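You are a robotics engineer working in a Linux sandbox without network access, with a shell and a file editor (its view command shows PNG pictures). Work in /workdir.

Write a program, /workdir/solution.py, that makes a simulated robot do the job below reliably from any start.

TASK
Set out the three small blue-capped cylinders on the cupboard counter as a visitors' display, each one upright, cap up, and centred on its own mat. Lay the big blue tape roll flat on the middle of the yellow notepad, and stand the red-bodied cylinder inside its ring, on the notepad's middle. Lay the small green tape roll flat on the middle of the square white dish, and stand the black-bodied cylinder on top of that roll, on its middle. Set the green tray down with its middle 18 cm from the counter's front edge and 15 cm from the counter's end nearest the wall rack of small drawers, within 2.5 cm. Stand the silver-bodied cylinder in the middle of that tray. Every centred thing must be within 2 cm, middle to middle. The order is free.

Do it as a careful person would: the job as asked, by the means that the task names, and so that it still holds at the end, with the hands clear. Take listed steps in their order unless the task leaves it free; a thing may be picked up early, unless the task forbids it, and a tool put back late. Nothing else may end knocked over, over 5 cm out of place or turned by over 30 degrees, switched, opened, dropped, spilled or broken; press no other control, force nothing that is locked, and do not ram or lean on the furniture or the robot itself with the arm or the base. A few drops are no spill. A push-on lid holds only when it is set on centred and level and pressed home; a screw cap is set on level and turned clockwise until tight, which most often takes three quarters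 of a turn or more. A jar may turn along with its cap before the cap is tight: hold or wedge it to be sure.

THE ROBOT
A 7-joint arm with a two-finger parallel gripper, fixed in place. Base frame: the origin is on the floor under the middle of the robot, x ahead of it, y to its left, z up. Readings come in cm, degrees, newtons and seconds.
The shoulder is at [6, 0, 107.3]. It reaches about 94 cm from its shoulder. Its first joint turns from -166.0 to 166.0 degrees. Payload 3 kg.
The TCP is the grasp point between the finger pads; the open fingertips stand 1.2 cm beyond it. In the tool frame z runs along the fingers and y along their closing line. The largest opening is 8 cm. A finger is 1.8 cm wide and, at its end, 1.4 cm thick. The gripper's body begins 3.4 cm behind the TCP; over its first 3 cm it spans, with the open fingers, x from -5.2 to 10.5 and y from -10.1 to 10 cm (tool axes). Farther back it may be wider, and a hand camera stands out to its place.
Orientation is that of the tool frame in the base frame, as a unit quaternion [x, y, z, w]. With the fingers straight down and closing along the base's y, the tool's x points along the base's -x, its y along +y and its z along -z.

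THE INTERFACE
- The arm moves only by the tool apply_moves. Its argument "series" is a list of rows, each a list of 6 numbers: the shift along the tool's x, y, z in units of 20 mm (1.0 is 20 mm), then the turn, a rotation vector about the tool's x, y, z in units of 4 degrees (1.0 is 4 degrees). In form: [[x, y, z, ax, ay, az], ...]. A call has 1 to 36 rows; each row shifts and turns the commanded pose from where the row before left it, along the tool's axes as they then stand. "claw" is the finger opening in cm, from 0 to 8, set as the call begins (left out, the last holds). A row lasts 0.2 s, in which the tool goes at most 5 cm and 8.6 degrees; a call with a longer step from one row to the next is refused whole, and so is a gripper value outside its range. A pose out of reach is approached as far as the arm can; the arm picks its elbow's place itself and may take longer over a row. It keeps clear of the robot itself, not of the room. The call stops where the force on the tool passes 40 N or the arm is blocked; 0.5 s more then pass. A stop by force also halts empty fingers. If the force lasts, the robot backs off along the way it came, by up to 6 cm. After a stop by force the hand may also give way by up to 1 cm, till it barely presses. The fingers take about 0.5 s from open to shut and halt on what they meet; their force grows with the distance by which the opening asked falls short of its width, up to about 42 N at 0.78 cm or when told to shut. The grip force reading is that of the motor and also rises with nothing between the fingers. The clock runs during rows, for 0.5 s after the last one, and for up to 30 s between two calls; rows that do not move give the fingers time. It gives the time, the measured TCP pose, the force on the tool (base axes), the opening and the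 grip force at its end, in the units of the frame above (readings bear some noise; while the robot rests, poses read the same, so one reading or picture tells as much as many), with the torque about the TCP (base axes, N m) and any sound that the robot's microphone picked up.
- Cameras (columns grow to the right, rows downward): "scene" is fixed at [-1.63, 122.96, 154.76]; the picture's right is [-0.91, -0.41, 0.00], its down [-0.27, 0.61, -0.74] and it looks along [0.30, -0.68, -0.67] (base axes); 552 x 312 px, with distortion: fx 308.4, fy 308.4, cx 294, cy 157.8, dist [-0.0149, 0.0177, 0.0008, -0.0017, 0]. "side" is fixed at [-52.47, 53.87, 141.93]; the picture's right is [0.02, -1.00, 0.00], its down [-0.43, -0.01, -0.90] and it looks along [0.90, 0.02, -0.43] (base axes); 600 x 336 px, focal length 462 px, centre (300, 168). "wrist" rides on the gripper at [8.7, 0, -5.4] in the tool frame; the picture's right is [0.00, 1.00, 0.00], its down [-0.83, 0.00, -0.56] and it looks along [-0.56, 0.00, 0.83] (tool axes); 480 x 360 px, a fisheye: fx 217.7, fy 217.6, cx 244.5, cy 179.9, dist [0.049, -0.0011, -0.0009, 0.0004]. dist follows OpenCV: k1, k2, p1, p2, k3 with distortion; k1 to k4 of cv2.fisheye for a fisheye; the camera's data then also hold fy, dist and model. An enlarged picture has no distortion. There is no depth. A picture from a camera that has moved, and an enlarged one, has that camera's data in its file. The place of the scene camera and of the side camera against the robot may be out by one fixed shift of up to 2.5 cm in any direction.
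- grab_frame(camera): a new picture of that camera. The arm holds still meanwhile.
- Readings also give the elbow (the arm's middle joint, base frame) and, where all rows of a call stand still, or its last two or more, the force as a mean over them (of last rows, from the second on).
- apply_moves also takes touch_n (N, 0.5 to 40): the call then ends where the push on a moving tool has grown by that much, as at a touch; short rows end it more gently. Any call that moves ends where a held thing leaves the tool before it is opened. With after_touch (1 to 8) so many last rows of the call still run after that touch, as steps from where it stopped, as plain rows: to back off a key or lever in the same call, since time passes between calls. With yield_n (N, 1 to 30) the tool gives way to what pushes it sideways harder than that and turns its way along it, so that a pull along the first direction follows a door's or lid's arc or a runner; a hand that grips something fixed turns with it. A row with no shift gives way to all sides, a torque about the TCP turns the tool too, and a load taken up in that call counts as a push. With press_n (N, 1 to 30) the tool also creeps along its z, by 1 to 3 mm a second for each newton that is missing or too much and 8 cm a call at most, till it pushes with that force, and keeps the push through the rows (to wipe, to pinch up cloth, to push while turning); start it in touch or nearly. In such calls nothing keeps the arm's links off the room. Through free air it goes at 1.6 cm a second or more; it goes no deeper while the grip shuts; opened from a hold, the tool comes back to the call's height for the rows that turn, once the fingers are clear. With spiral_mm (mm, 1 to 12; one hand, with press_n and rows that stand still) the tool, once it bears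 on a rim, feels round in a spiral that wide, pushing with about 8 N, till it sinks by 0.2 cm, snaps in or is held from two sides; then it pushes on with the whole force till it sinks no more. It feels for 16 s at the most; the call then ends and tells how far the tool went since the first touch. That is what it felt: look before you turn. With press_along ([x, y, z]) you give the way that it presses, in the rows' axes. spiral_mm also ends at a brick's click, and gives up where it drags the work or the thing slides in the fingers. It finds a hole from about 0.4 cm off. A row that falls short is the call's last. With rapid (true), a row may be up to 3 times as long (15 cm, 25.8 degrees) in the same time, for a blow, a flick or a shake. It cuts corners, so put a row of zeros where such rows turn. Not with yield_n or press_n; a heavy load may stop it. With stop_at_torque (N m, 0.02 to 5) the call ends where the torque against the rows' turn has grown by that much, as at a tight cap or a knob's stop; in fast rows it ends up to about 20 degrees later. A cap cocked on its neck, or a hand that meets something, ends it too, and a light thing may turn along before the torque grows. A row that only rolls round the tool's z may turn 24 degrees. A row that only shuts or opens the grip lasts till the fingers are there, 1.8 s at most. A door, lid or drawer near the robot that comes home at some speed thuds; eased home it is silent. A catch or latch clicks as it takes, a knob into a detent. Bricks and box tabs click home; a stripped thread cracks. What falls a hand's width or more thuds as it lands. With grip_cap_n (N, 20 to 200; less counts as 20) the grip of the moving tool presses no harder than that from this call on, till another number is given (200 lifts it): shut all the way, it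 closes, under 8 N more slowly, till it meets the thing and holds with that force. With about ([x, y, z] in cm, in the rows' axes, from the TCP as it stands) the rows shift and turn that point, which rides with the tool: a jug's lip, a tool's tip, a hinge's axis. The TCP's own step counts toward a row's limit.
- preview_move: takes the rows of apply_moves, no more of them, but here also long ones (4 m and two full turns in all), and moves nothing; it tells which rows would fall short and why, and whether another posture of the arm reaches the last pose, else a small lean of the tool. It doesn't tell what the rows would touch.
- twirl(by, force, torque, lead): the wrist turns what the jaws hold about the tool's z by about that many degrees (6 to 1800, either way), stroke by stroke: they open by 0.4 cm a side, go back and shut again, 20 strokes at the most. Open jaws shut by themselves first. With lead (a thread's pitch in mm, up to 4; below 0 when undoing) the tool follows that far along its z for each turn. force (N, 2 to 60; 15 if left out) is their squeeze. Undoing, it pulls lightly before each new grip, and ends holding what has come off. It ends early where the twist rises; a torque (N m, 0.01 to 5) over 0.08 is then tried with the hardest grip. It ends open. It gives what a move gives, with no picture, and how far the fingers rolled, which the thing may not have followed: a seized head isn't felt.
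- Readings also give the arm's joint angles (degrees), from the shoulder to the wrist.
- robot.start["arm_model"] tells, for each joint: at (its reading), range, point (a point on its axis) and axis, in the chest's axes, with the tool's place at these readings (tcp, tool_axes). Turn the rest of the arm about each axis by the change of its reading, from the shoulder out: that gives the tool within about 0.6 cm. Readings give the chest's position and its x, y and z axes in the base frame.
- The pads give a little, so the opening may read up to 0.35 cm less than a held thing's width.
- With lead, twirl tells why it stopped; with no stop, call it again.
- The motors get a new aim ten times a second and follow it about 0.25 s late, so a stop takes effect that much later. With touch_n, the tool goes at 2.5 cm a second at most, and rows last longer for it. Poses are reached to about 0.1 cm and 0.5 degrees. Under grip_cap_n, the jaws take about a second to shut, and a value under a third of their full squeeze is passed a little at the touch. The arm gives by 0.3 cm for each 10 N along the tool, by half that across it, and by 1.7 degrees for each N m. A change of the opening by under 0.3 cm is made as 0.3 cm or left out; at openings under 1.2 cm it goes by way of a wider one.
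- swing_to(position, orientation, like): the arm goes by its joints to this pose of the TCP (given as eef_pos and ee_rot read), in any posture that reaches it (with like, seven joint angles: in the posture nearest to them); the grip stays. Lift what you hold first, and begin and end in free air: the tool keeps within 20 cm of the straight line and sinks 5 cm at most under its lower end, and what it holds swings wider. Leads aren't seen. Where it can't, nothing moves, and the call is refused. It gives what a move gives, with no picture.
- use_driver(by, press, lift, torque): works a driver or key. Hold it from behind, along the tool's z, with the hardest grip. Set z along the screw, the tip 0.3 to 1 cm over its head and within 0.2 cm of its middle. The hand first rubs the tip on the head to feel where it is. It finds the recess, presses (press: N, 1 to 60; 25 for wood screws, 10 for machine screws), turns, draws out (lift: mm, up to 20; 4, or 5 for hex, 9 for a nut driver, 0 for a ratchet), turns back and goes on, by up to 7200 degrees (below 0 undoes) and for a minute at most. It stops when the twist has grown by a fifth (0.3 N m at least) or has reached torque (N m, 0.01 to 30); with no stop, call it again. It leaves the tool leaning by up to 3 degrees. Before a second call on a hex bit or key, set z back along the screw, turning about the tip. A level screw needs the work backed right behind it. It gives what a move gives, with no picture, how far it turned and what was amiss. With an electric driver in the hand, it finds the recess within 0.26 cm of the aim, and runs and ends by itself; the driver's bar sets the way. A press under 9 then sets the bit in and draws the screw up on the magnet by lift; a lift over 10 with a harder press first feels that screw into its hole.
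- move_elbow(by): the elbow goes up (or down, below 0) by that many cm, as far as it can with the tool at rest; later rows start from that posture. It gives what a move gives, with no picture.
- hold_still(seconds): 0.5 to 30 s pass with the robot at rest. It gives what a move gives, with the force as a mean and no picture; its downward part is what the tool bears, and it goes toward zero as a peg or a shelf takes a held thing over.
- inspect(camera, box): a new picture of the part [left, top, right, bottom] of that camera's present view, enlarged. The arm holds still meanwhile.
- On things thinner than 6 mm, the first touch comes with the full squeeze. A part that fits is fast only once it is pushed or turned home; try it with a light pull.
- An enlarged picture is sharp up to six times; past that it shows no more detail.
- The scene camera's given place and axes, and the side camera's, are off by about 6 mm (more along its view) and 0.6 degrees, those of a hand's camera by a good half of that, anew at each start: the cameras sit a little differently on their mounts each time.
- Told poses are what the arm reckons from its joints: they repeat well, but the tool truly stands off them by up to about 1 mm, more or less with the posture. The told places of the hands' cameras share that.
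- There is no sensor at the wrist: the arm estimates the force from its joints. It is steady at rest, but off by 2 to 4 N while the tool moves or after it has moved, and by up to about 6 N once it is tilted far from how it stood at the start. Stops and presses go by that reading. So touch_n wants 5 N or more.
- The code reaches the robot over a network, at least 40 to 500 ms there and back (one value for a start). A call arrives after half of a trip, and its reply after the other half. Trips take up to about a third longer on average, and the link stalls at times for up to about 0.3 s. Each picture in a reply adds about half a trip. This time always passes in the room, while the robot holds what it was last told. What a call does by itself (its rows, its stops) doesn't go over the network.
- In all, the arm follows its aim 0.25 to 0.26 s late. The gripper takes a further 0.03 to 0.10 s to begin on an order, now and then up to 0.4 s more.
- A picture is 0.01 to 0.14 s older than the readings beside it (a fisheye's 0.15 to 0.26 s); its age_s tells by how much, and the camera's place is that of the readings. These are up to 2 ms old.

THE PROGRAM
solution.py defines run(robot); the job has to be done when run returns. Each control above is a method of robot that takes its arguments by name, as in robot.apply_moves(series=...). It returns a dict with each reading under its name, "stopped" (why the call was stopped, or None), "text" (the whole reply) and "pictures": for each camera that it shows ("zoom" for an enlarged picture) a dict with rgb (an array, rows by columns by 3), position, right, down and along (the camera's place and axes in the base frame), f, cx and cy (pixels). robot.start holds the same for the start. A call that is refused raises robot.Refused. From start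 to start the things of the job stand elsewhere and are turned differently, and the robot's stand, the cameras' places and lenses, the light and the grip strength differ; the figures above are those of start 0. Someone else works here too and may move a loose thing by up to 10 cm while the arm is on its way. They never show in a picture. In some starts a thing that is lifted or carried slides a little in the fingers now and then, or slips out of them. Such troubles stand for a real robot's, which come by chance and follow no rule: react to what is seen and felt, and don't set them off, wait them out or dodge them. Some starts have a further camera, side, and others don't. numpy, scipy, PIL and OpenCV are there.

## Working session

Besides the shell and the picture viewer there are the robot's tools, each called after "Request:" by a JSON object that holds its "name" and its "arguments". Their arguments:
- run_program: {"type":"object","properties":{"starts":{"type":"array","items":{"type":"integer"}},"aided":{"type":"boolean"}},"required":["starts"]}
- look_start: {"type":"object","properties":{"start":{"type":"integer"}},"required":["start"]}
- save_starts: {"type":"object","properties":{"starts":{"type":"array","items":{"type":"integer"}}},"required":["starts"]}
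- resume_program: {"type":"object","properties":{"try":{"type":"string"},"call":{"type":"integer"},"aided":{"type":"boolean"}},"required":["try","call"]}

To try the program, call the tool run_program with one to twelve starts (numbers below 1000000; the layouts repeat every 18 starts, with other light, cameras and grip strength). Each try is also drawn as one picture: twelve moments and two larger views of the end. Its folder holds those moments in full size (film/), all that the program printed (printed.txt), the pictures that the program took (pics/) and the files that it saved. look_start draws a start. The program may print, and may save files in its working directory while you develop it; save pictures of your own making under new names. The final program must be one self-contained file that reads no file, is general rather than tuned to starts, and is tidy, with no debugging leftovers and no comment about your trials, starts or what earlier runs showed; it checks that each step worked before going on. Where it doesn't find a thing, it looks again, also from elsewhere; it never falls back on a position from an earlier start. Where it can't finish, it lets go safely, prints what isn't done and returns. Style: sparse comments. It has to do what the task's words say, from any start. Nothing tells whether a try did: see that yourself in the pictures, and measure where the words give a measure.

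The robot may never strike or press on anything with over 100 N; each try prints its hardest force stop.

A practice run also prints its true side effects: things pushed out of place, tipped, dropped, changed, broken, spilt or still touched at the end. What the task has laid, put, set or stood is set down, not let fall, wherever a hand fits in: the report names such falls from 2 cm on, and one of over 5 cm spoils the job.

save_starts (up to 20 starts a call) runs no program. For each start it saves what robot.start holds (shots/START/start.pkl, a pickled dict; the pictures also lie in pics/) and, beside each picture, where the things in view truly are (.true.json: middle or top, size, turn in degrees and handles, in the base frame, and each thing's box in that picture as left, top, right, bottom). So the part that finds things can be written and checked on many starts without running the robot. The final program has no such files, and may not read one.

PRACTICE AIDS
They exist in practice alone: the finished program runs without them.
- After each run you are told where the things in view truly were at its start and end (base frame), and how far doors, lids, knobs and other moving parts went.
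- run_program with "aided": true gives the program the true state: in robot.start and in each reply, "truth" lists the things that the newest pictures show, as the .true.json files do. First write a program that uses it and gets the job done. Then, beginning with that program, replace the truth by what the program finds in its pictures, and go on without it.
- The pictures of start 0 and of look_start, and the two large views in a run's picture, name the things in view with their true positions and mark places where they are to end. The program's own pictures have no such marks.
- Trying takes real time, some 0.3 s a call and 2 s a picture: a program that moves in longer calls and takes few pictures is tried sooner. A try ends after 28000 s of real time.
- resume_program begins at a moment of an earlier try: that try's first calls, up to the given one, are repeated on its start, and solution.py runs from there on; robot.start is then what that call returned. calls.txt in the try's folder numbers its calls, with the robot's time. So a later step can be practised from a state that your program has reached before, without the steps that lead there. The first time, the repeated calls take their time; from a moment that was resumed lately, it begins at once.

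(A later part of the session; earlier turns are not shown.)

```bash
cd /workdir; cat dev/view.py dev/fit.py
```

```text
class Camera:
    """The wrist camera: its lens, its colour cast and the error of its mount."""

    def __init__(self, picture):
        self.f = np.array([picture["f"], picture["fy"]])
        self.centre = np.array([picture["cx"], picture["cy"]]) - 0.5
        self.dist = np.array(picture["dist"])
        self.mount = np.zeros(6)
        rows, columns = picture["rgb"].shape[:2]
        self.size = np.array([columns, rows])
        grid = np.stack(np.meshgrid(np.arange(0.5, columns, 2), np.arange(0.5, rows, 2)), -1)
        self.rays = self.unproject(grid)
        pixels = cv2.blur(picture["rgb"].astype(np.float32), (5, 5))[::4, ::4].reshape(-1, 3)
        self.lens = ndimage.binary_erosion(self.rays[..., 2] > np.cos(np.radians(61)), border_value=1)
        grey = pixels[pixels.min(1) > np.maximum(0.7 * pixels.max(1), 50)]
        grey = grey[grey.mean(1) >= np.median(grey.mean(1))]
        self.cast = np.median(grey / grey.mean(1, keepdims=True), 0)

    def bend(self, angle):
        return angle * (1 + sum(k * angle ** (2 * i + 2) for i, k in enumerate(self.dist)))

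    def project(self, d):
        r = np.maximum(np.hypot(d[..., 0], d[..., 1]), 1e-9)
        bent = self.bend(np.minimum(np.arctan2(r, d[..., 2]), 1.7))
        return self.centre + self.f * d[..., :2] * (bent / r)[..., None]

    def unproject(self, uv):
        m = (uv - self.centre) / self.f
        r = np.maximum(np.linalg.norm(m, axis=-1), 1e-9)
        table = np.linspace(0, 1.7, 400)
        angle = np.interp(r, self.bend(table), table)
        return np.concatenate([m * (np.sin(angle) / r)[..., None], np.cos(angle)[..., None]], -1)


def sample(image, uv):
    flat = uv.reshape(-1, 2)
    values = ndimage.map_coordinates(image, [flat[:, 1], flat[:, 0]], order=1, output=np.float32)
    return values.reshape(uv.shape[:-1])


def ramp(x, lo, hi):
    return np.clip((x - lo) / (hi - lo), 0, 1)


class View:
    """One wrist picture, split into maps of how much each pixel has of each colour."""

    def __init__(self, camera, picture, tcp, axes, gap):
        self.camera, self.tcp, self.axes, self.gap = camera, tcp, axes, gap
        self.told_p = tcp + axes @ CAMERA
        self.told_R = np.array([picture["right"], picture["down"], picture["along"]], float).T
        self.free = self.past_hand(tcp, axes, gap)
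        rgb = cv2.GaussianBlur(picture["rgb"].astype(np.float32), (0, 0), 0.7) / camera.cast
        rgb /= np.percentile(rgb.max(2)[self.free > 0], 75)
        r, g, b = np.moveaxis(rgb.astype(np.float32), 2, 0)
        top = np.maximum(np.maximum(r, g), b)
        scale = top + 0.15
        self.maps = {
            "blue": ramp((b - np.maximum(r, g)) / scale, 0.06, 0.24),
            "cap": ramp((b - np.maximum(r, g)) / scale, 0.12, 0.52),
            "green": ramp((g - np.maximum(r, b)) / scale, 0.06, 0.20),
            "warm": ramp((r - b) / scale, 0.06, 0.28),
            "yellow": ramp((np.minimum(r, g) - b) / scale, 0.06, 0.28),
            "red": ramp((r - np.maximum(g, b)) / scale, 0.15, 0.40),
            "tint": ramp((top - np.minimum(np.minimum(r, g), b)) / scale, 0.13, 0.25),
            "light": np.log((r + g + b) / 3 + 0.1)}

    def past_hand(self, tcp, axes, gap):
        origin = (self.told_p - tcp) @ axes
        rays = self.camera.rays @ self.told_R.T @ axes
        boxes = [([-2.4, -10.2, -11.0], [1.9, 10.2, -3.4])]
        for lo, hi, z0, z1 in ((0, 1.45, -0.6, 1.2), (0.9, 2.0, -1.5, -0.6), (1.1, 2.55, -3.4, -1.5)):
            boxes.append(([-0.9, gap / 2 + lo, z0], [0.9, gap / 2 + hi, z1]))
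            boxes.append(([-0.9, -gap / 2 - hi, z0], [0.9, -gap / 2 - lo, z1]))
        free = self.camera.lens.copy()
        inverse = 1 / np.where(np.abs(rays) < 1e-6, 1e-6, rays)
        for lo, hi in boxes:
            a, b = (np.array(lo) - 0.3 - origin) * inverse, (np.array(hi) + 0.3 - origin) * inverse
            enter, leave = np.minimum(a, b).max(-1), np.maximum(a, b).min(-1)
            free &= (enter > leave) | (leave < 0)
        return cv2.resize(free.astype(np.float32), tuple(self.camera.size), interpolation=cv2.INTER_NEAREST)

    def past(self, things):
        """The pixels that neither the hand nor these things take up."""
        free = self.free.copy()
        for thing in things:
            cv2.fillConvexPoly(free, cv2.convexHull(self.pixels(thing.points()).round().astype(np.int32)), 0)
        return free

    def frame(self, mount=None):
        mount = self.camera.mount if mount is None else mount
        return (self.told_p + self.told_R @ mount[:3],
                self.told_R @ Rotation.from_rotvec(np.radians(mount[3:])).as_matrix())

    @property
    def eye(self):
        return self.frame()[0]

    def pixels(self, pts, mount=None):
        eye, R = self.frame(mount)
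        return self.camera.project((pts - eye) @ R)

    def on_plane(self, uv, z):
        eye, R = self.frame()
        d = self.camera.unproject(np.asarray(uv, float)) @ R.T
        return eye + d * ((z - eye[2]) / np.minimum(d[..., 2], -0.05))[..., None]

    def look_up(self, key, pts):
        """The map's values at these points, and whether the picture shows them."""
        uv = self.pixels(pts)
        return sample(self.maps[key], uv), (sample(self.free, uv) > 0.99).astype(np.float32)


CAP = 0.4
COLOURS = dict(ring="blue", roll="green", tray="green", pad="warm", dish="light", red="cap", black="cap", silver="cap")
CORES = dict(ring=4.15, roll=2.0)
# How far inside a true edge each colour map changes, in pixels.
BLEED = dict(blue=0.4, green=0.7, warm=0.0, light=-0.4, cap=0.95)


def outline(thing, eye):
    """Points on the edge of the thing's colour as seen from eye, in its frame, with the
    outward direction and the side that each belongs to."""
    s = thing.shape
    e = (eye - thing.p) @ thing.R
    if "r" in s:
        out = circle_points(1.0, (0,), 48)
        pts, side = out * s["r"], np.zeros(48, int)
    else:
        half = np.array([*s["half"], 0.0]) - (s["wall"] if thing.name == "dish" else 0)
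        along = np.linspace(-0.88, 0.88, 20)[:, None]
        sides = [heading(a).round() for a in (0, 90, 180, 270)]
        pts = np.vstack([(n + along * np.cross(UP, n)) * half for n in sides])
        out, side = np.repeat(sides, 20, 0), np.repeat(np.arange(4), 20)
    low = s["h"] - CAP if thing.name in CYLINDERS else 0.0
    near, far = (s["h"], low) if e[2] > low else (low, s["h"])
    if thing.name == "dish":
        return pts * [1, 1, 0] + s["h"] * UP, out, side
    pts[:, 2] = np.where(((e - pts) * out).sum(1) > 0, far, near)
    if thing.name in CORES:
        return (np.vstack([pts, out * CORES[thing.name] + near * UP]), np.vstack([out, -out]), np.r_[side, side])
    return pts, out, side


def hidden(eye, pts, others):
    """Which of the points lie behind one of the other things."""
    blocked = np.zeros(len(pts), bool)
    way = eye - pts
    length = np.linalg.norm(way, axis=1)
    for other in others:
        s = other.shape
        radius = np.hypot(s.get("r") or np.hypot(*s["half"]), s["h"] / 2) + 0.3
        nearest = ((other.middle - pts) * way).sum(1) / length
        off = np.linalg.norm(pts + way * (nearest / length)[:, None] - other.middle, axis=1)
        ask = (off < radius) & (nearest > -radius) & (pts[:, 2] < other.top - 0.15) & ~blocked
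        if ask.any():
            t = np.linspace(np.maximum(nearest[ask] - radius, 0.5), np.maximum(nearest[ask] + radius, 0.5), 24)
            ray = pts[ask] + way[ask] * (t / length[ask])[..., None]
            blocked[ask] = ((other.distance(ray) < 0.25) & (ray[..., 2] < other.top + 0.15)).any(0)
    return blocked


class Edges:
    """The edges that a view shows within reach (cm) of a thing's expected outline."""

    def __init__(self, view, thing, others, reach):
        eye = view.eye
        local, out, side = outline(thing, eye)
        pts, out = local @ thing.R.T + thing.p, out @ thing.R.T
        uv = view.pixels(pts)
        step = (view.pixels(pts + 0.1 * out) - uv) * 10
        tangent = unit(view.pixels(pts + 0.1 * np.cross(thing.R[:, 2], out)) - uv)
        normal = tangent[:, ::-1] * [1, -1]
        scale = (step * normal).sum(1)
        normal *= np.sign(scale)[:, None]
        scale = np.abs(scale)
        margin = uv[:, None] + normal[:, None] * np.array([-3.0, 0, 3.0])[:, None]
        clear = scale > (6.5 if thing.name == "dish" else 1.0)
        if thing.name in CYLINDERS:
            clear &= unit(eye - thing.p - thing.shape["h"] * thing.axis) @ thing.axis > 0.2
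        shown = clear & (sample(view.free, margin).min(1) > 0.99) & ~hidden(eye, pts, others)
        limit = np.maximum(reach * scale, 2.5)
        span = min(int(limit[shown].max(initial=3)), 40) + 3
        t = np.arange(-span, span + 1.0)
        line = uv[:, None] + normal[:, None] * t[:, None]
        profile = sample(view.maps[COLOURS[thing.name]], line)
        usable = sample(view.free, line) > 0.99
        least = 0.2
        if thing.name == "dish":
            profile, least = -profile, 0.025
            usable &= sample(view.maps["tint"], line) < 0.3
        drop = np.zeros_like(profile)
        drop[:, 1:-1] = (profile[:, :-2] - profile[:, 2:]) * (usable[:, :-2] & usable[:, 2:])
        pick = np.argmax(drop * (np.abs(t) <= limit[:, None]) * (1 - 0.4 * np.abs(t) / limit[:, None]), 1)
        around = np.clip(pick[:, None] + np.arange(-2, 3), 0, 2 * span)
        near = np.take_along_axis(drop, around, 1)
        weight = np.maximum(near - 0.3 * near.max(1, keepdims=True), 0) + 1e-9
        offset = (t[around] * weight).sum(1) / weight.sum(1) + BLEED[COLOURS[thing.name]]
        found = shown & (near[:, 2] > least)
        self.view, self.local, self.normal = view, local[found], normal[found]
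        self.uv = (uv + normal * offset[:, None])[found]
        self.agree = found & (np.abs(offset) < np.maximum(1.8, 0.2 * scale))
        self.shown, self.side = shown, side

    def misses(self, thing, mount=None):
        return ((self.view.pixels(self.local @ thing.R.T + thing.p, mount) - self.uv) * self.normal).sum(1)


def solve(residuals, sigma, x, firm=0):
    """Least squares from x with a prior about zero; all but the first few (firm) residuals may
    be outliers. Returns the answer and its covariance."""
    prior = 1 / np.asarray(sigma, float) ** 2
    for _ in range(2):
        r = residuals(x)
        J = np.array([(residuals(x + 1e-3 * d) - r) * 1e3 for d in np.eye(len(x))]).T
        step = np.zeros(len(x))
        for _ in range(5):
            e = r + J @ step
            spread = max(0.5, 1.2 * np.median(np.abs(e))) if len(e) else 1.0
            w = 0.5 / (1 + (e / spread) ** 2)
            w[:firm] = 6.0
            H = J.T @ (J * w[:, None]) + np.diag(prior)
            step = -np.linalg.solve(H, J.T @ (w * r) + prior * x)
        x = x + step
    return x, np.linalg.inv(H)


def nudged(thing, x, axes=np.eye(3), pivot=None):
    turn = Rotation.from_rotvec(axes @ np.radians(x[3:6])).as_matrix()
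    pivot = thing.middle if pivot is None else pivot
    return thing.at(pivot + turn @ (thing.p - pivot) + axes @ x[:3], turn @ thing.R)


# How far a fit may shift (cm) and turn (degrees) a thing.
FLAT = (5, 5, 1e-3, 1e-3, 1e-3, 15)
LOOSE = (3, 3, 1.5, 15, 15, 15)


def refine(views, thing, others, freedom=FLAT, axes=np.eye(3), pivot=None, reaches=(1.3, 0.7, 0.35)):
    """Fits the thing to its edges. The result tells how much of the outline was in view (shown),
    how much of that lies on an edge (agree) and how uncertain its place is (spread, cm)."""
    start, x = thing, np.zeros(7)
    sigma = np.r_[freedom, 0.15]
    for reach in reaches:
        edges = [Edges(view, thing, others, reach) for view in views]
        x, cov = solve(lambda y: np.concatenate([e.misses(nudged(start, y, axes, pivot)) + y[6] for e in edges]),
                       sigma, x)
        thing = nudged(start, x, axes, pivot)
    edges = [Edges(view, thing, others, reaches[-1]) for view in views]
    shown, agree = sum(e.shown.astype(int) for e in edges), sum(e.agree.astype(int) for e in edges)
    side = edges[0].side
    parts = [agree[side == i].sum() / shown[side == i].sum() for i in set(side) if shown[side == i].sum() >= 6]
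    thing.shown = float(np.mean(shown > 0))
    thing.agree = min(agree.sum() / max(shown.sum(), 1), min(parts, default=0) + 0.25)
    thing.support = 2 * agree.sum() - shown.sum()
    thing.spread = float(np.sqrt(np.linalg.eigvalsh(cov[:2, :2])[-1]))
    misses = np.concatenate([e.misses(thing) for e in edges])
    thing.misfit = float(np.minimum(np.abs(misses), 3).mean()) if len(misses) else 3.0
    return thing


def finger_pads(views):
    """Where the two black finger pads are, and where the pictures show them."""
    view, light = views[0], np.max([v.maps["light"] for v in views], 0)
    pts, seen = [], []
    for side in (-1, 1):
        p = view.tcp + view.axes @ [0, side * (view.gap / 2 + 0.5), 0.27]
        x, y = view.pixels(p).round().astype(int) - [36, 42]
        window = light[y:y + 85, x:x + 73]
        dark, bright = np.percentile(window, [8, 60])
        labels, count = ndimage.label(ndimage.binary_opening(window < 0.65 * dark + 0.35 * bright, iterations=3))
        if count:
            blob = labels == np.argmax(np.bincount(labels.ravel())[1:]) + 1
            if 800 < blob.sum() < 1600:
                pts.append(p)
                seen.append(np.add(ndimage.center_of_mass(blob)[::-1], [x, y]))
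    return np.reshape(pts, (-1, 3)), np.reshape(seen, (-1, 2))


def calibrate(views, things):
    """Adjusts the camera's mount, the counter's height and the things' places together.
    Returns the things and the change of height."""
    camera = views[0].camera
    pads, pads_seen = finger_pads(views)
    x = np.zeros(7 + 4 * len(things))

    def placed(y):
        return [nudged(t, np.array([a, b, y[6], 0, 0, turn])) for t, (a, b, turn, _) in zip(things, y[7:].reshape(-1, 4))]

    def residuals(y):
        misses = [e.misses(t, y[:6]) + grow for t, own, grow in zip(placed(y), edges, y[10::4]) for e in own if len(e.uv)]
        return np.concatenate([(views[0].pixels(pads, y[:6]) - pads_seen).ravel()] + misses)

    for reach in (1.0, 0.5, 0.3):
        now = placed(x)
        edges = [[Edges(v, t, [o for o in now if o is not t], reach) for v in views] for t in now]
        x, _ = solve(residuals, np.r_[[0.3] * 3, [0.25] * 3, 3, [3, 3, 10, 0.2] * len(things)], x, pads.size)
        camera.mount = x[:6]
    return placed(x), x[6]
```

```bash
cd /workdir; cat dev/find.py dev/scene.py
```

```text
def plane(centre, reach, cell, across=(1.0, 0.0, 0.0)):
    """A level square grid of points; the columns run along across."""
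    t = cell * np.arange(-int(reach / cell), int(reach / cell) + 1)
    return centre + t[None, :, None] * np.asarray(across) + t[:, None, None] * np.cross(UP, across)


def counter_height(views, centre, lowest, highest):
    """The level at which the views agree best on where the green and yellow things lie."""
    def agreement(z):
        pts, score = plane(np.r_[centre[:2], z], 100, 1.5), 0.0
        for key in ("green", "yellow"):
            maps = [view.look_up(key, pts) for view in views]
            pairs = [(a, b, sa * sb) for i, (a, sa) in enumerate(maps) for b, sb in maps[:i]]
            score += (sum((np.minimum(a, b) * both).sum() for a, b, both in pairs)
                      / (sum((np.maximum(a, b) * both).sum() for a, b, both in pairs) + 10))
        return score

    coarse = max(np.arange(lowest, highest, 2.5), key=agreement)
    return max(coarse + np.arange(-1.5, 2, 0.5), key=agreement) - 1.0


def templates(name, cell):
    """For each turn of the thing, the regions that should have its colour and those that should not."""
    s = SHAPES[name]
    pts = plane(np.zeros(3), (s.get("r") or np.hypot(*s["half"])) + 1.6, cell)
    if "r" in s:
        r = np.linalg.norm(pts, axis=-1)
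        core = CORES.get(name, 0.5)
        bare = [(r > s["r"] + 0.5) & (r < s["r"] + 1.4)] + ([r < core - 0.3] if name in CORES else [])
        yield 0.0, [(r > core) & (r < s["r"])], bare
        return
    for yaw in np.arange(0, 90 if name == "dish" else 180, 6.0):
        q = pts @ rot(UP, yaw)
        out = np.maximum(np.abs(q[..., 0]) - s["half"][0], np.abs(q[..., 1]) - s["half"][1])
        if name == "dish":
            rim = np.abs(out + 0.25) < 0.5
            yield yaw, [rim & (q @ heading(a) > s["half"][0] - 0.75) for a in (0, 90, 180, 270)], [out < -1.7]
        else:
            yield yaw, [(out < 0) & (out > -2.5)], [(out > 0.4) & (out < 1.5)]


def sightings(name, views, centre, reach, most, known=()):
    """The places near centre that look most like the thing, best first; known things are passed over."""
    s = SHAPES[name]
    cell = 0.3 if name == "dish" else 0.4 if "r" in s else 0.7
    pts = plane(centre + (0.5 if name == "dish" else s["h"]) * UP, reach + (s.get("r") or np.hypot(*s["half"])) + 1.6, cell)
    total, weight = 0.0, 0.0
    for view in views:
        value, seen = view.look_up(COLOURS[name], pts)
        if name == "dish":
            value = ramp(cv2.dilate(cv2.blur(value * seen - 3 * (1 - seen), (4, 4)), np.ones((13, 13))) - value, 0.02, 0.14)
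            seen = seen * cv2.erode((view.look_up("tint", pts)[0] < 0.5).astype(np.float32), np.ones((3, 3)))
        alike = [thing for thing in known if name in CYLINDERS + ("ring",) and thing.name in CYLINDERS]
        if alike:
            seen = seen * (sample(view.past(alike), view.pixels(pts)) > 0.99)
        way = view.eye - pts
        seen = seen * (way[..., 2] / (way ** 2).sum(-1)) ** 2
        total, weight = total + value * seen, weight + seen
    image, seen = (total / (weight + 1e-12)).astype(np.float32), (weight > 0).astype(np.float32)

    def share(region, doubt):
        kernel = (region / region.sum()).astype(np.float32)
        shown = cv2.filter2D(seen, -1, kernel, borderType=cv2.BORDER_CONSTANT)
        return (cv2.filter2D(image, -1, kernel, borderType=cv2.BORDER_CONSTANT) + 0.05 * doubt) / (shown + 0.05)

    yaws, scores = [], []
    for yaw, full, bare in templates(name, cell):
        filled = [share(region, 0) for region in full]
        yaws.append(yaw)
        scores.append((np.min(filled, 0) + np.mean(filled, 0)) / 2 - np.max([share(region, 0.5) for region in bare], 0))
    score, turn = np.max(scores, 0), np.argmax(scores, 0)
    score[np.linalg.norm((pts - centre)[..., :2], axis=-1) > reach] = 0
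    peaks = np.argwhere((score == ndimage.maximum_filter(score, int(3 / cell))) & (score > 0.15))
    peaks = sorted(map(tuple, peaks), key=lambda k: -score[k])[:most]
    return [Thing(name, np.r_[pts[k][:2], centre[2]], rot(UP, yaws[turn[k]])) for k in peaks]


def body_colour(views, cylinder, others):
    """Names the cylinder by its side wall, or returns None where too little of that shows."""
    out = np.tile(circle_points(1.0, (0,)), (3, 1))
    pts = (1.98 * out + np.repeat([0.6, 1.1, 1.6], 24)[:, None] * UP) @ cylinder.R.T + cylinder.p
    red, light, weight = [], [], []
    for view in views:
        way = view.eye - pts
        facing = (unit(way) * (out @ cylinder.R.T)).sum(1)
        clarity = facing * 100 / np.linalg.norm(way, axis=1)
        value, seen = view.look_up("red", pts)
        seen = seen * (clarity > 0.8) * ~hidden(view.eye, pts, others) * (view.look_up("blue", pts)[0] < 0.7)
        red.append(value)
        light.append(view.look_up("light", pts)[0])
        weight.append(seen * clarity ** 2)
    if np.count_nonzero(weight) < 6:
        return None
    red, light = np.average(red, weights=weight), np.average(light, weights=weight)
    return "red" if red > 0.4 else "black" if light < -0.95 else "silver"


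def light_drop(views, pts, outward):
    """How much darker it gets across each point, where the views agree; 0 where none shows it."""
    drops = []
    for view in views:
        (inner, a), (outer, b) = (view.look_up("light", pts + d * outward) for d in (-0.5, 0.5))
        plain = view.look_up("tint", pts - 1.0 * outward)[0] < 0.5
        drops.append(np.where(a * b > 0, np.clip((inner - outer) / 0.25, -0.5, 1) * plain, np.nan))
    drops = np.array(drops)
    count = np.isfinite(drops).sum(0)
    return (np.nansum(drops, 0) / np.maximum(count, 1) + np.where(count, np.nan_to_num(drops, nan=9).min(0), 0)) / 2


def peak(t, score):
    """The middle of the highest hump of score."""
    top = np.argmax(score)
    weight = np.maximum(score - 0.6 * score[top], 0) * (np.abs(t - t[top]) < 1.3)
    return float(t @ weight / weight.sum()) if weight.any() else float(t[top])


def front_edge(views, things, shoulder, z, angles):
    """The long edge between the robot and the things: a point on it, and the heading into the counter."""
    spots = np.array([t.p for t in things])
    best = (0.0, None, None)
    for angle in angles:
        inward, along = heading(angle), heading(angle + 90)
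        depths = np.arange(shoulder @ inward + 8, (spots @ inward).min() - 1, 0.3)
        if len(depths):
            line = np.arange((spots @ along).min() - 25, (spots @ along).max() + 25, 1.5)[:, None] * along + z * UP
            score = light_drop(views, line + depths[:, None, None] * inward, -inward).sum(1)
            if score.max() > best[0]:
                best = (score.max(), peak(depths, score) * inward + z * UP, angle)
    if best[0] < 15:
        raise Trouble("the counter's front edge was not found")
    return best[1:]


def counter_end(views, things, edge, inward, outward):
    """The front corner of the counter that lies along outward from the things."""
    t = max((thing.p - edge) @ outward for thing in things) + np.arange(1, 60, 0.25)
    corners = edge + t[:, None] * outward
    end = light_drop(views, corners[:, None] + np.arange(1.5, 25)[:, None] * inward, outward).mean(1)
    front = [light_drop(views, corners[:, None] + side * np.arange(1.0, 7)[:, None] * outward, -inward).mean(1)
             for side in (-1, 1)]
    score = end * ramp(front[0] - front[1], -0.2, 0.3)
    if score.max() < 0.15:
        raise Trouble("an end of the counter was not found")
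    return edge + peak(t, score) * outward


def drawer_rack(views, corner, inward, along, length):
    """Finds the rack by its row of four black knobs."""
    cell, spacing = 0.47, 20
    face = (corner + np.arange(-20, length + 20, cell)[None, :, None] * along
            + np.arange(6, 50, cell)[:, None, None] * UP)
    best = (0.0, None)
    for depth in np.arange(25, 70, 0.75):
        pts, blobs = face + depth * inward, []
        for view in views:
            light, seen = view.look_up("light", pts)
            blob = ramp(cv2.morphologyEx(light, cv2.MORPH_BLACKHAT, np.ones((9, 9))), 0.1, 0.7) * (light < -0.7)
            blobs.append(np.where(seen > 0, cv2.blur(blob, (3, 3)), 9))
        blobs = np.sort(blobs, 0)
        knob = np.where(blobs[1] < 9, blobs[0], 0)
        row = sum(np.sqrt(knob[:, i * spacing:knob.shape[1] - (3 - i) * spacing]) for i in range(4)) / 4
        if row.max() > best[0]:
            best = (row.max(), pts[np.unravel_index(np.argmax(row), row.shape)] + 1.5 * spacing * cell * along)
    if best[0] < 0.4:
        raise Trouble("the wall rack was not found")
    return Thing("rack", best[1] + 7.7 * inward - 3.0 * UP, rot(UP, bearing(inward)))


PAPER, CLOTH, SOLID = range(3)


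class Counter:
    """The counter top: u runs in from the front edge, v along it from the end nearest the rack."""

    def __init__(self, corners, inward, rack=None):
        near, far = sorted(corners, key=lambda c: apart(c, rack.p)) if rack else corners
        self.corner, self.inward, self.along = near, inward, unit(far - near)
        self.length, self.z, self.rack = apart(near, far), near[2], rack
        self.depth = self.place(rack.p)[0] + rack.shape["half"][0] if rack else 60.0
        self.grid = self.point(*np.meshgrid(np.arange(0, self.depth, 0.5), np.arange(0, self.length, 0.5), indexing="ij"))
        self.marks = np.zeros((3, *self.grid.shape[:2]), bool)
        self.rooms = np.full(self.marks.shape, 50.0)

    def point(self, u, v, h=0.0):
        return self.corner + np.multiply.outer(u, self.inward) + np.multiply.outer(v, self.along) + h * UP

    def place(self, p):
        return (p - self.corner) @ self.inward, (p - self.corner) @ self.along

    def margin(self, p):
        u, v = self.place(p)
        return np.minimum(np.minimum(u, self.depth - u), np.minimum(v, self.length - v))

    def headroom(self, pts):
        """The distance from the points to the rack or the wall."""
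        return min(self.depth - self.place(pts)[0].max() - 0.5,
                   self.rack.distance(pts[pts[:, 2] > self.rack.p[2] - 6]).min(initial=6))

    def room(self, pts, kind):
        """The distance across the counter from the points to the nearest thing of that kind."""
        cells = np.clip(np.round(np.transpose(self.place(pts)) * 2).astype(int), 0, np.subtract(self.marks.shape[1:], 1))
        return self.rooms[kind][tuple(cells.T)].min(initial=50)

    def cover(self, thing):
        """The area in square cm of paper, cloth and other things under the thing."""
        marked = self.grid[self.marks.any(0)] + (thing.p[2] - self.z + 0.1) * UP
        return 0.25 * np.count_nonzero(thing.distance(marked) < 1.0)

    def note_clutter(self, view, things):
        """Maps what the view shows besides the things: white is paper, blue is cloth, the rest stands up."""
        uv = view.pixels(self.grid)
        seen = (sample(view.past(things), uv) > 0.99) & (unit(view.eye - self.grid)[..., 2] > 0.6)
        seen = ndimage.binary_erosion(seen, iterations=2, border_value=1)
        light, blue, green, warm = (sample(view.maps[key], uv) for key in ("light", "blue", "green", "warm"))
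        plain = (seen & (np.maximum(np.maximum(blue, green), warm) < 0.5)).astype(np.float32)
        usual = cv2.GaussianBlur(light * plain, (0, 0), 14) / (cv2.GaussianBlur(plain, (0, 0), 14) + 1e-6)
        found = {CLOTH: blue > 0.5, SOLID: np.maximum(green, warm) > 0.5}
        if view.eye[2] > self.z + 35:
            found[PAPER] = light > usual + 0.06
        for kind, mask in found.items():
            self.marks[kind][seen] = ndimage.binary_opening(mask & seen, iterations=2 if kind == PAPER else 1)[seen]
        for thing in things:
            if thing.middle[2] < self.z + 2.5:
                self.marks[:, thing.distance(self.grid + (thing.p[2] - self.z + 0.1) * UP) < 0.8] = False
        self.rooms = [np.minimum(ndimage.distance_transform_edt(~mask) / 2, 50) if mask.any() else np.full(mask.shape, 50.0)
                      for mask in self.marks]


# Each of these can lie on the ones before it.
LAYERS = ("pad", "tray", "dish", "ring", "roll") + CYLINDERS
LABELS = dict(pad="notepad", tray="green tray", dish="white dish", ring="blue tape roll", roll="green tape roll",
              red="red cylinder", black="black cylinder", silver="silver cylinder")


def convincing(fit):
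    return fit.shown >= 0.25 and fit.agree >= 0.7 and fit.spread < 0.35


class Scene:
    """What is known of the counter, the things on it and the load in the hand (in the tool frame)."""

    def __init__(self, arm):
        self.arm = arm
        self.camera = self.counter = self.z = self.load = None
        self.things, self.last_seen, self.askew = {}, {}, set()

    @property
    def missing(self):
        return [name for name in LAYERS if name not in self.things and not (self.load and self.load.name == name)]

    def lose(self, name):
        self.last_seen[name] = self.take(name)

    def take(self, name):
        self.askew.discard(name)
        return self.things.pop(name)

    def carried(self):
        return self.load.at(self.arm.tcp + self.arm.axes @ self.load.p, self.arm.axes @ self.load.R)

    def others(self, name):
        return [thing for thing in self.things.values() if thing.name != name] + ([self.carried()] if self.load else [])

    def look(self):
        picture = self.arm.robot.grab_frame(camera="wrist")["pictures"]["wrist"]
        self.camera = self.camera or Camera(picture)
        return View(self.camera, picture, self.arm.tcp, self.arm.axes, self.arm.gap)

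    def bearer(self, thing):
        """The name of what the thing rests on (None for the counter) and the height of that surface."""
        best = (None, self.z)
        for name in LAYERS[:min(LAYERS.index(thing.name), LAYERS.index("red"))]:
            if name in self.things:
                other = self.things[name]
                s, q = other.shape, ((thing.p - other.p) @ other.R)[:2]
                if "r" in s:
                    over = thing.name in CYLINDERS and (s["hole"] if name == "ring" else -1) < np.hypot(*q) < s["r"]
                else:
                    over = (np.abs(q) < s["half"]).all()
                height = other.p[2] + s.get("floor", s["h"])
                if over and height > best[1]:
                    best = (name, height)
        return best

    def fitted(self, seed, views):
        thing = seed
        if thing.name in self.askew:
            return refine(views, thing, self.others(thing.name), (1, 1, 0.1, 1, 1, 2), reaches=(0.6, 0.35))
        for _ in range(2):
            level = self.bearer(thing)[1]
            thing = refine(views, thing.level(level), self.others(thing.name))
            if abs(self.bearer(thing)[1] - level) < 0.05:
                break
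        return thing

    def is_right_one(self, thing, views):
        if thing.name not in CYLINDERS:
            return True
        others = self.others(thing.name)
        if any(other.name in CYLINDERS and np.linalg.norm(other.p - thing.p) < 2.5 for other in others):
            return False
        colour = body_colour(views, thing, others)
        if len(set(self.missing) & set(CYLINDERS)) > 1:
            return colour == thing.name
        return colour is None or (colour == "red") == (thing.name == "red")

    def sightings(self, name, views, centre, reach, most):
        seeds = sightings(name, views, np.r_[centre[:2], self.z], reach, most, self.others(name))
        return [seed for seed in seeds if not self.counter or self.counter.margin(seed.p) > -2]

    def search(self, name, views, centre, reach):
        """Looks for a missing thing within reach (cm) of centre."""
        seeds = self.sightings(name, views, centre, reach, 5 if name in CYLINDERS else 3)
        roll = self.things.get("roll")
        if roll and apart(roll.p, centre) < reach and (name == "dish" or name in CYLINDERS):
            seeds += [Thing(name, roll.p, rot(UP, yaw)) for yaw in ((0, 45) if name == "dish" else (0,))]
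        for seed in seeds:
            turns = (0, -15, 15) if name == "dish" else (0,)
            thing = max((self.fitted(seed.at(seed.p, rot(UP, turn) @ seed.R), views) for turn in turns),
                        key=lambda fit: fit.agree - 0.05 * fit.misfit)
            if convincing(thing) and self.is_right_one(thing, views):
                self.things[name] = thing
                return True
        return False

    def search_askew(self, name, views, centre, reach):
        """Looks for a missing thing that leans on something or lies on its side."""
        others, fits, seeds = self.others(name), [], []
        for view in views:
            seeds += [seed for seed in self.sightings(name, [view], centre, reach, 2)
                      if all(apart(seed.p, other.p) > 1.5 for other in seeds)]
        for seed in seeds:
            for lean in (20, 50, 90) if name in CYLINDERS else (15,):
                for way in range(0, 360, 30 if lean > 20 else 60):
                    guess = seed.at(seed.p, rot(heading(way), lean) @ seed.R)
                    shift = -guess.shape["h"] * guess.axis
                    shift[2] = self.bearer(seed)[1] - guess.points()[:, 2].min()
                    fits.append(refine(views, guess.at(guess.p + shift), others, LOOSE, reaches=(1.8, 1.0)))
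        fits = sorted(fits, key=lambda fit: -fit.support)[:6]
        for thing in sorted((refine(views, fit, others, LOOSE) for fit in fits), key=lambda fit: fit.misfit - fit.support / 20):
            if convincing(thing) and -0.4 < thing.points()[:, 2].min() - self.z < 4.5 and self.is_right_one(thing, views):
                self.things[name] = thing
                self.askew.add(name)
                return True
        return False

    def check(self, view, needed=(), watched=None):
        """Brings the things in view up to date. The needed ones have to be measured; the watched
        one only has to be where it was."""
        for name in LAYERS:
            thing = self.things.get(name)
            if thing and (name in needed or name == watched or apart(thing.p, view.eye) < 32):
                fit = self.fitted(thing, [view])
                if convincing(fit):
                    if name in needed or apart(fit.p, thing.p) > (0.4 if name == watched else 1.2):
                        self.things[name] = fit
                    continue
                edges = Edges(view, thing, self.others(name), 0.5)
                shown = edges.shown.sum()
                gone = shown > (0.2 if name == watched else 0.6) * len(edges.shown) and edges.agree.sum() < 0.4 * shown
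                if gone or name in needed:
                    self.lose(name)
            if name in self.missing and name in self.last_seen and apart(self.last_seen[name].p, view.eye) < 40:
                self.search(name, [view], self.last_seen[name].p, 15)
        self.counter.note_clutter(view, self.others(None))

    def measure_load(self, view):
        """Finds how the load lies in the fingers now: it may have slid, and sag if held by its wall."""
        tcp, axes, load = self.arm.tcp, self.arm.axes, self.carried()
        side = np.sign(self.load.p[1]) if abs(self.load.p[1]) > 2 else 0
        fits = []
        for slide, sag in ((0, 0), (0.65, 0), (0.65, 6), (0.65, 12), (0.65, 20))[:5 if side else 2]:
            guess = nudged(load.at(load.p - slide * UP), np.array([0, 0, 0, side * sag, 0, 0]), axes, tcp + axes[:, 2])
            freedom = (0.5, 0.15, 0.2, 1.5 + sag / 2, 8, 1.5) if side else (0.7, 0.15, 0.7, 1.5, 8, 1.5)
            fit = refine([view], guess, [], freedom, axes, tcp + axes[:, 2], (1.0, 0.5, 0.3))
            if fit.shown > 0.15 and fit.agree > 0.6:
                fits.append((fit.misfit - fit.agree + np.linalg.norm(fit.p - guess.p) / 2, fit))
                if fit.agree > 0.85 and np.linalg.norm(fit.p - load.p) < 0.3:
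                    break
        if fits:
            fit = min(fits, key=lambda option: option[0])[1]
            self.load = fit.at((fit.p - tcp) @ axes, axes.T @ fit.R)
        return bool(fits)

    def risk(self, pose, gap, load=None, skip=None):
        """How tight the pose is for the hand and its load; infinite where they would touch something."""
        cost = self.arm.strain(pose)
        if cost == np.inf:
            return cost
        pts = np.vstack([PALM, finger_points(gap)] + ([load.points()] if load else [])) @ pose.R.T + pose.p
        counter, heights = self.counter, pts[:, 2] - self.z
        rooms = [heights.min(), (counter.headroom(pts) - 0.7) * 0.6]
        for thing in self.things.values():
            low = pts[pts[:, 2] < thing.top + 1.5]
            if thing.name != skip and len(low):
                rooms.append(thing.distance(low).min())
        if min(rooms) < 0.08:
            return np.inf
        for kind, height, weight in ((CLOTH, 1.5, 4.0), (SOLID, 4.0, 10.0), (SOLID, 8.0, 1.5)):
            cost += weight * ramp(-counter.room(pts[heights < height], kind), -1.5, -0.3)
        return cost + sum(max(1.5 - room, 0) ** 2 for room in rooms)

    def drawn_back(self, pose):
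        """The pose, shifted toward the front edge till the hand is well clear of the rack and the wall."""
        for _ in range(12):
            if self.counter.headroom(PALM @ pose.R.T + pose.p) < 2.8:
                pose = pose.shifted(-self.counter.inward)
        return pose
```

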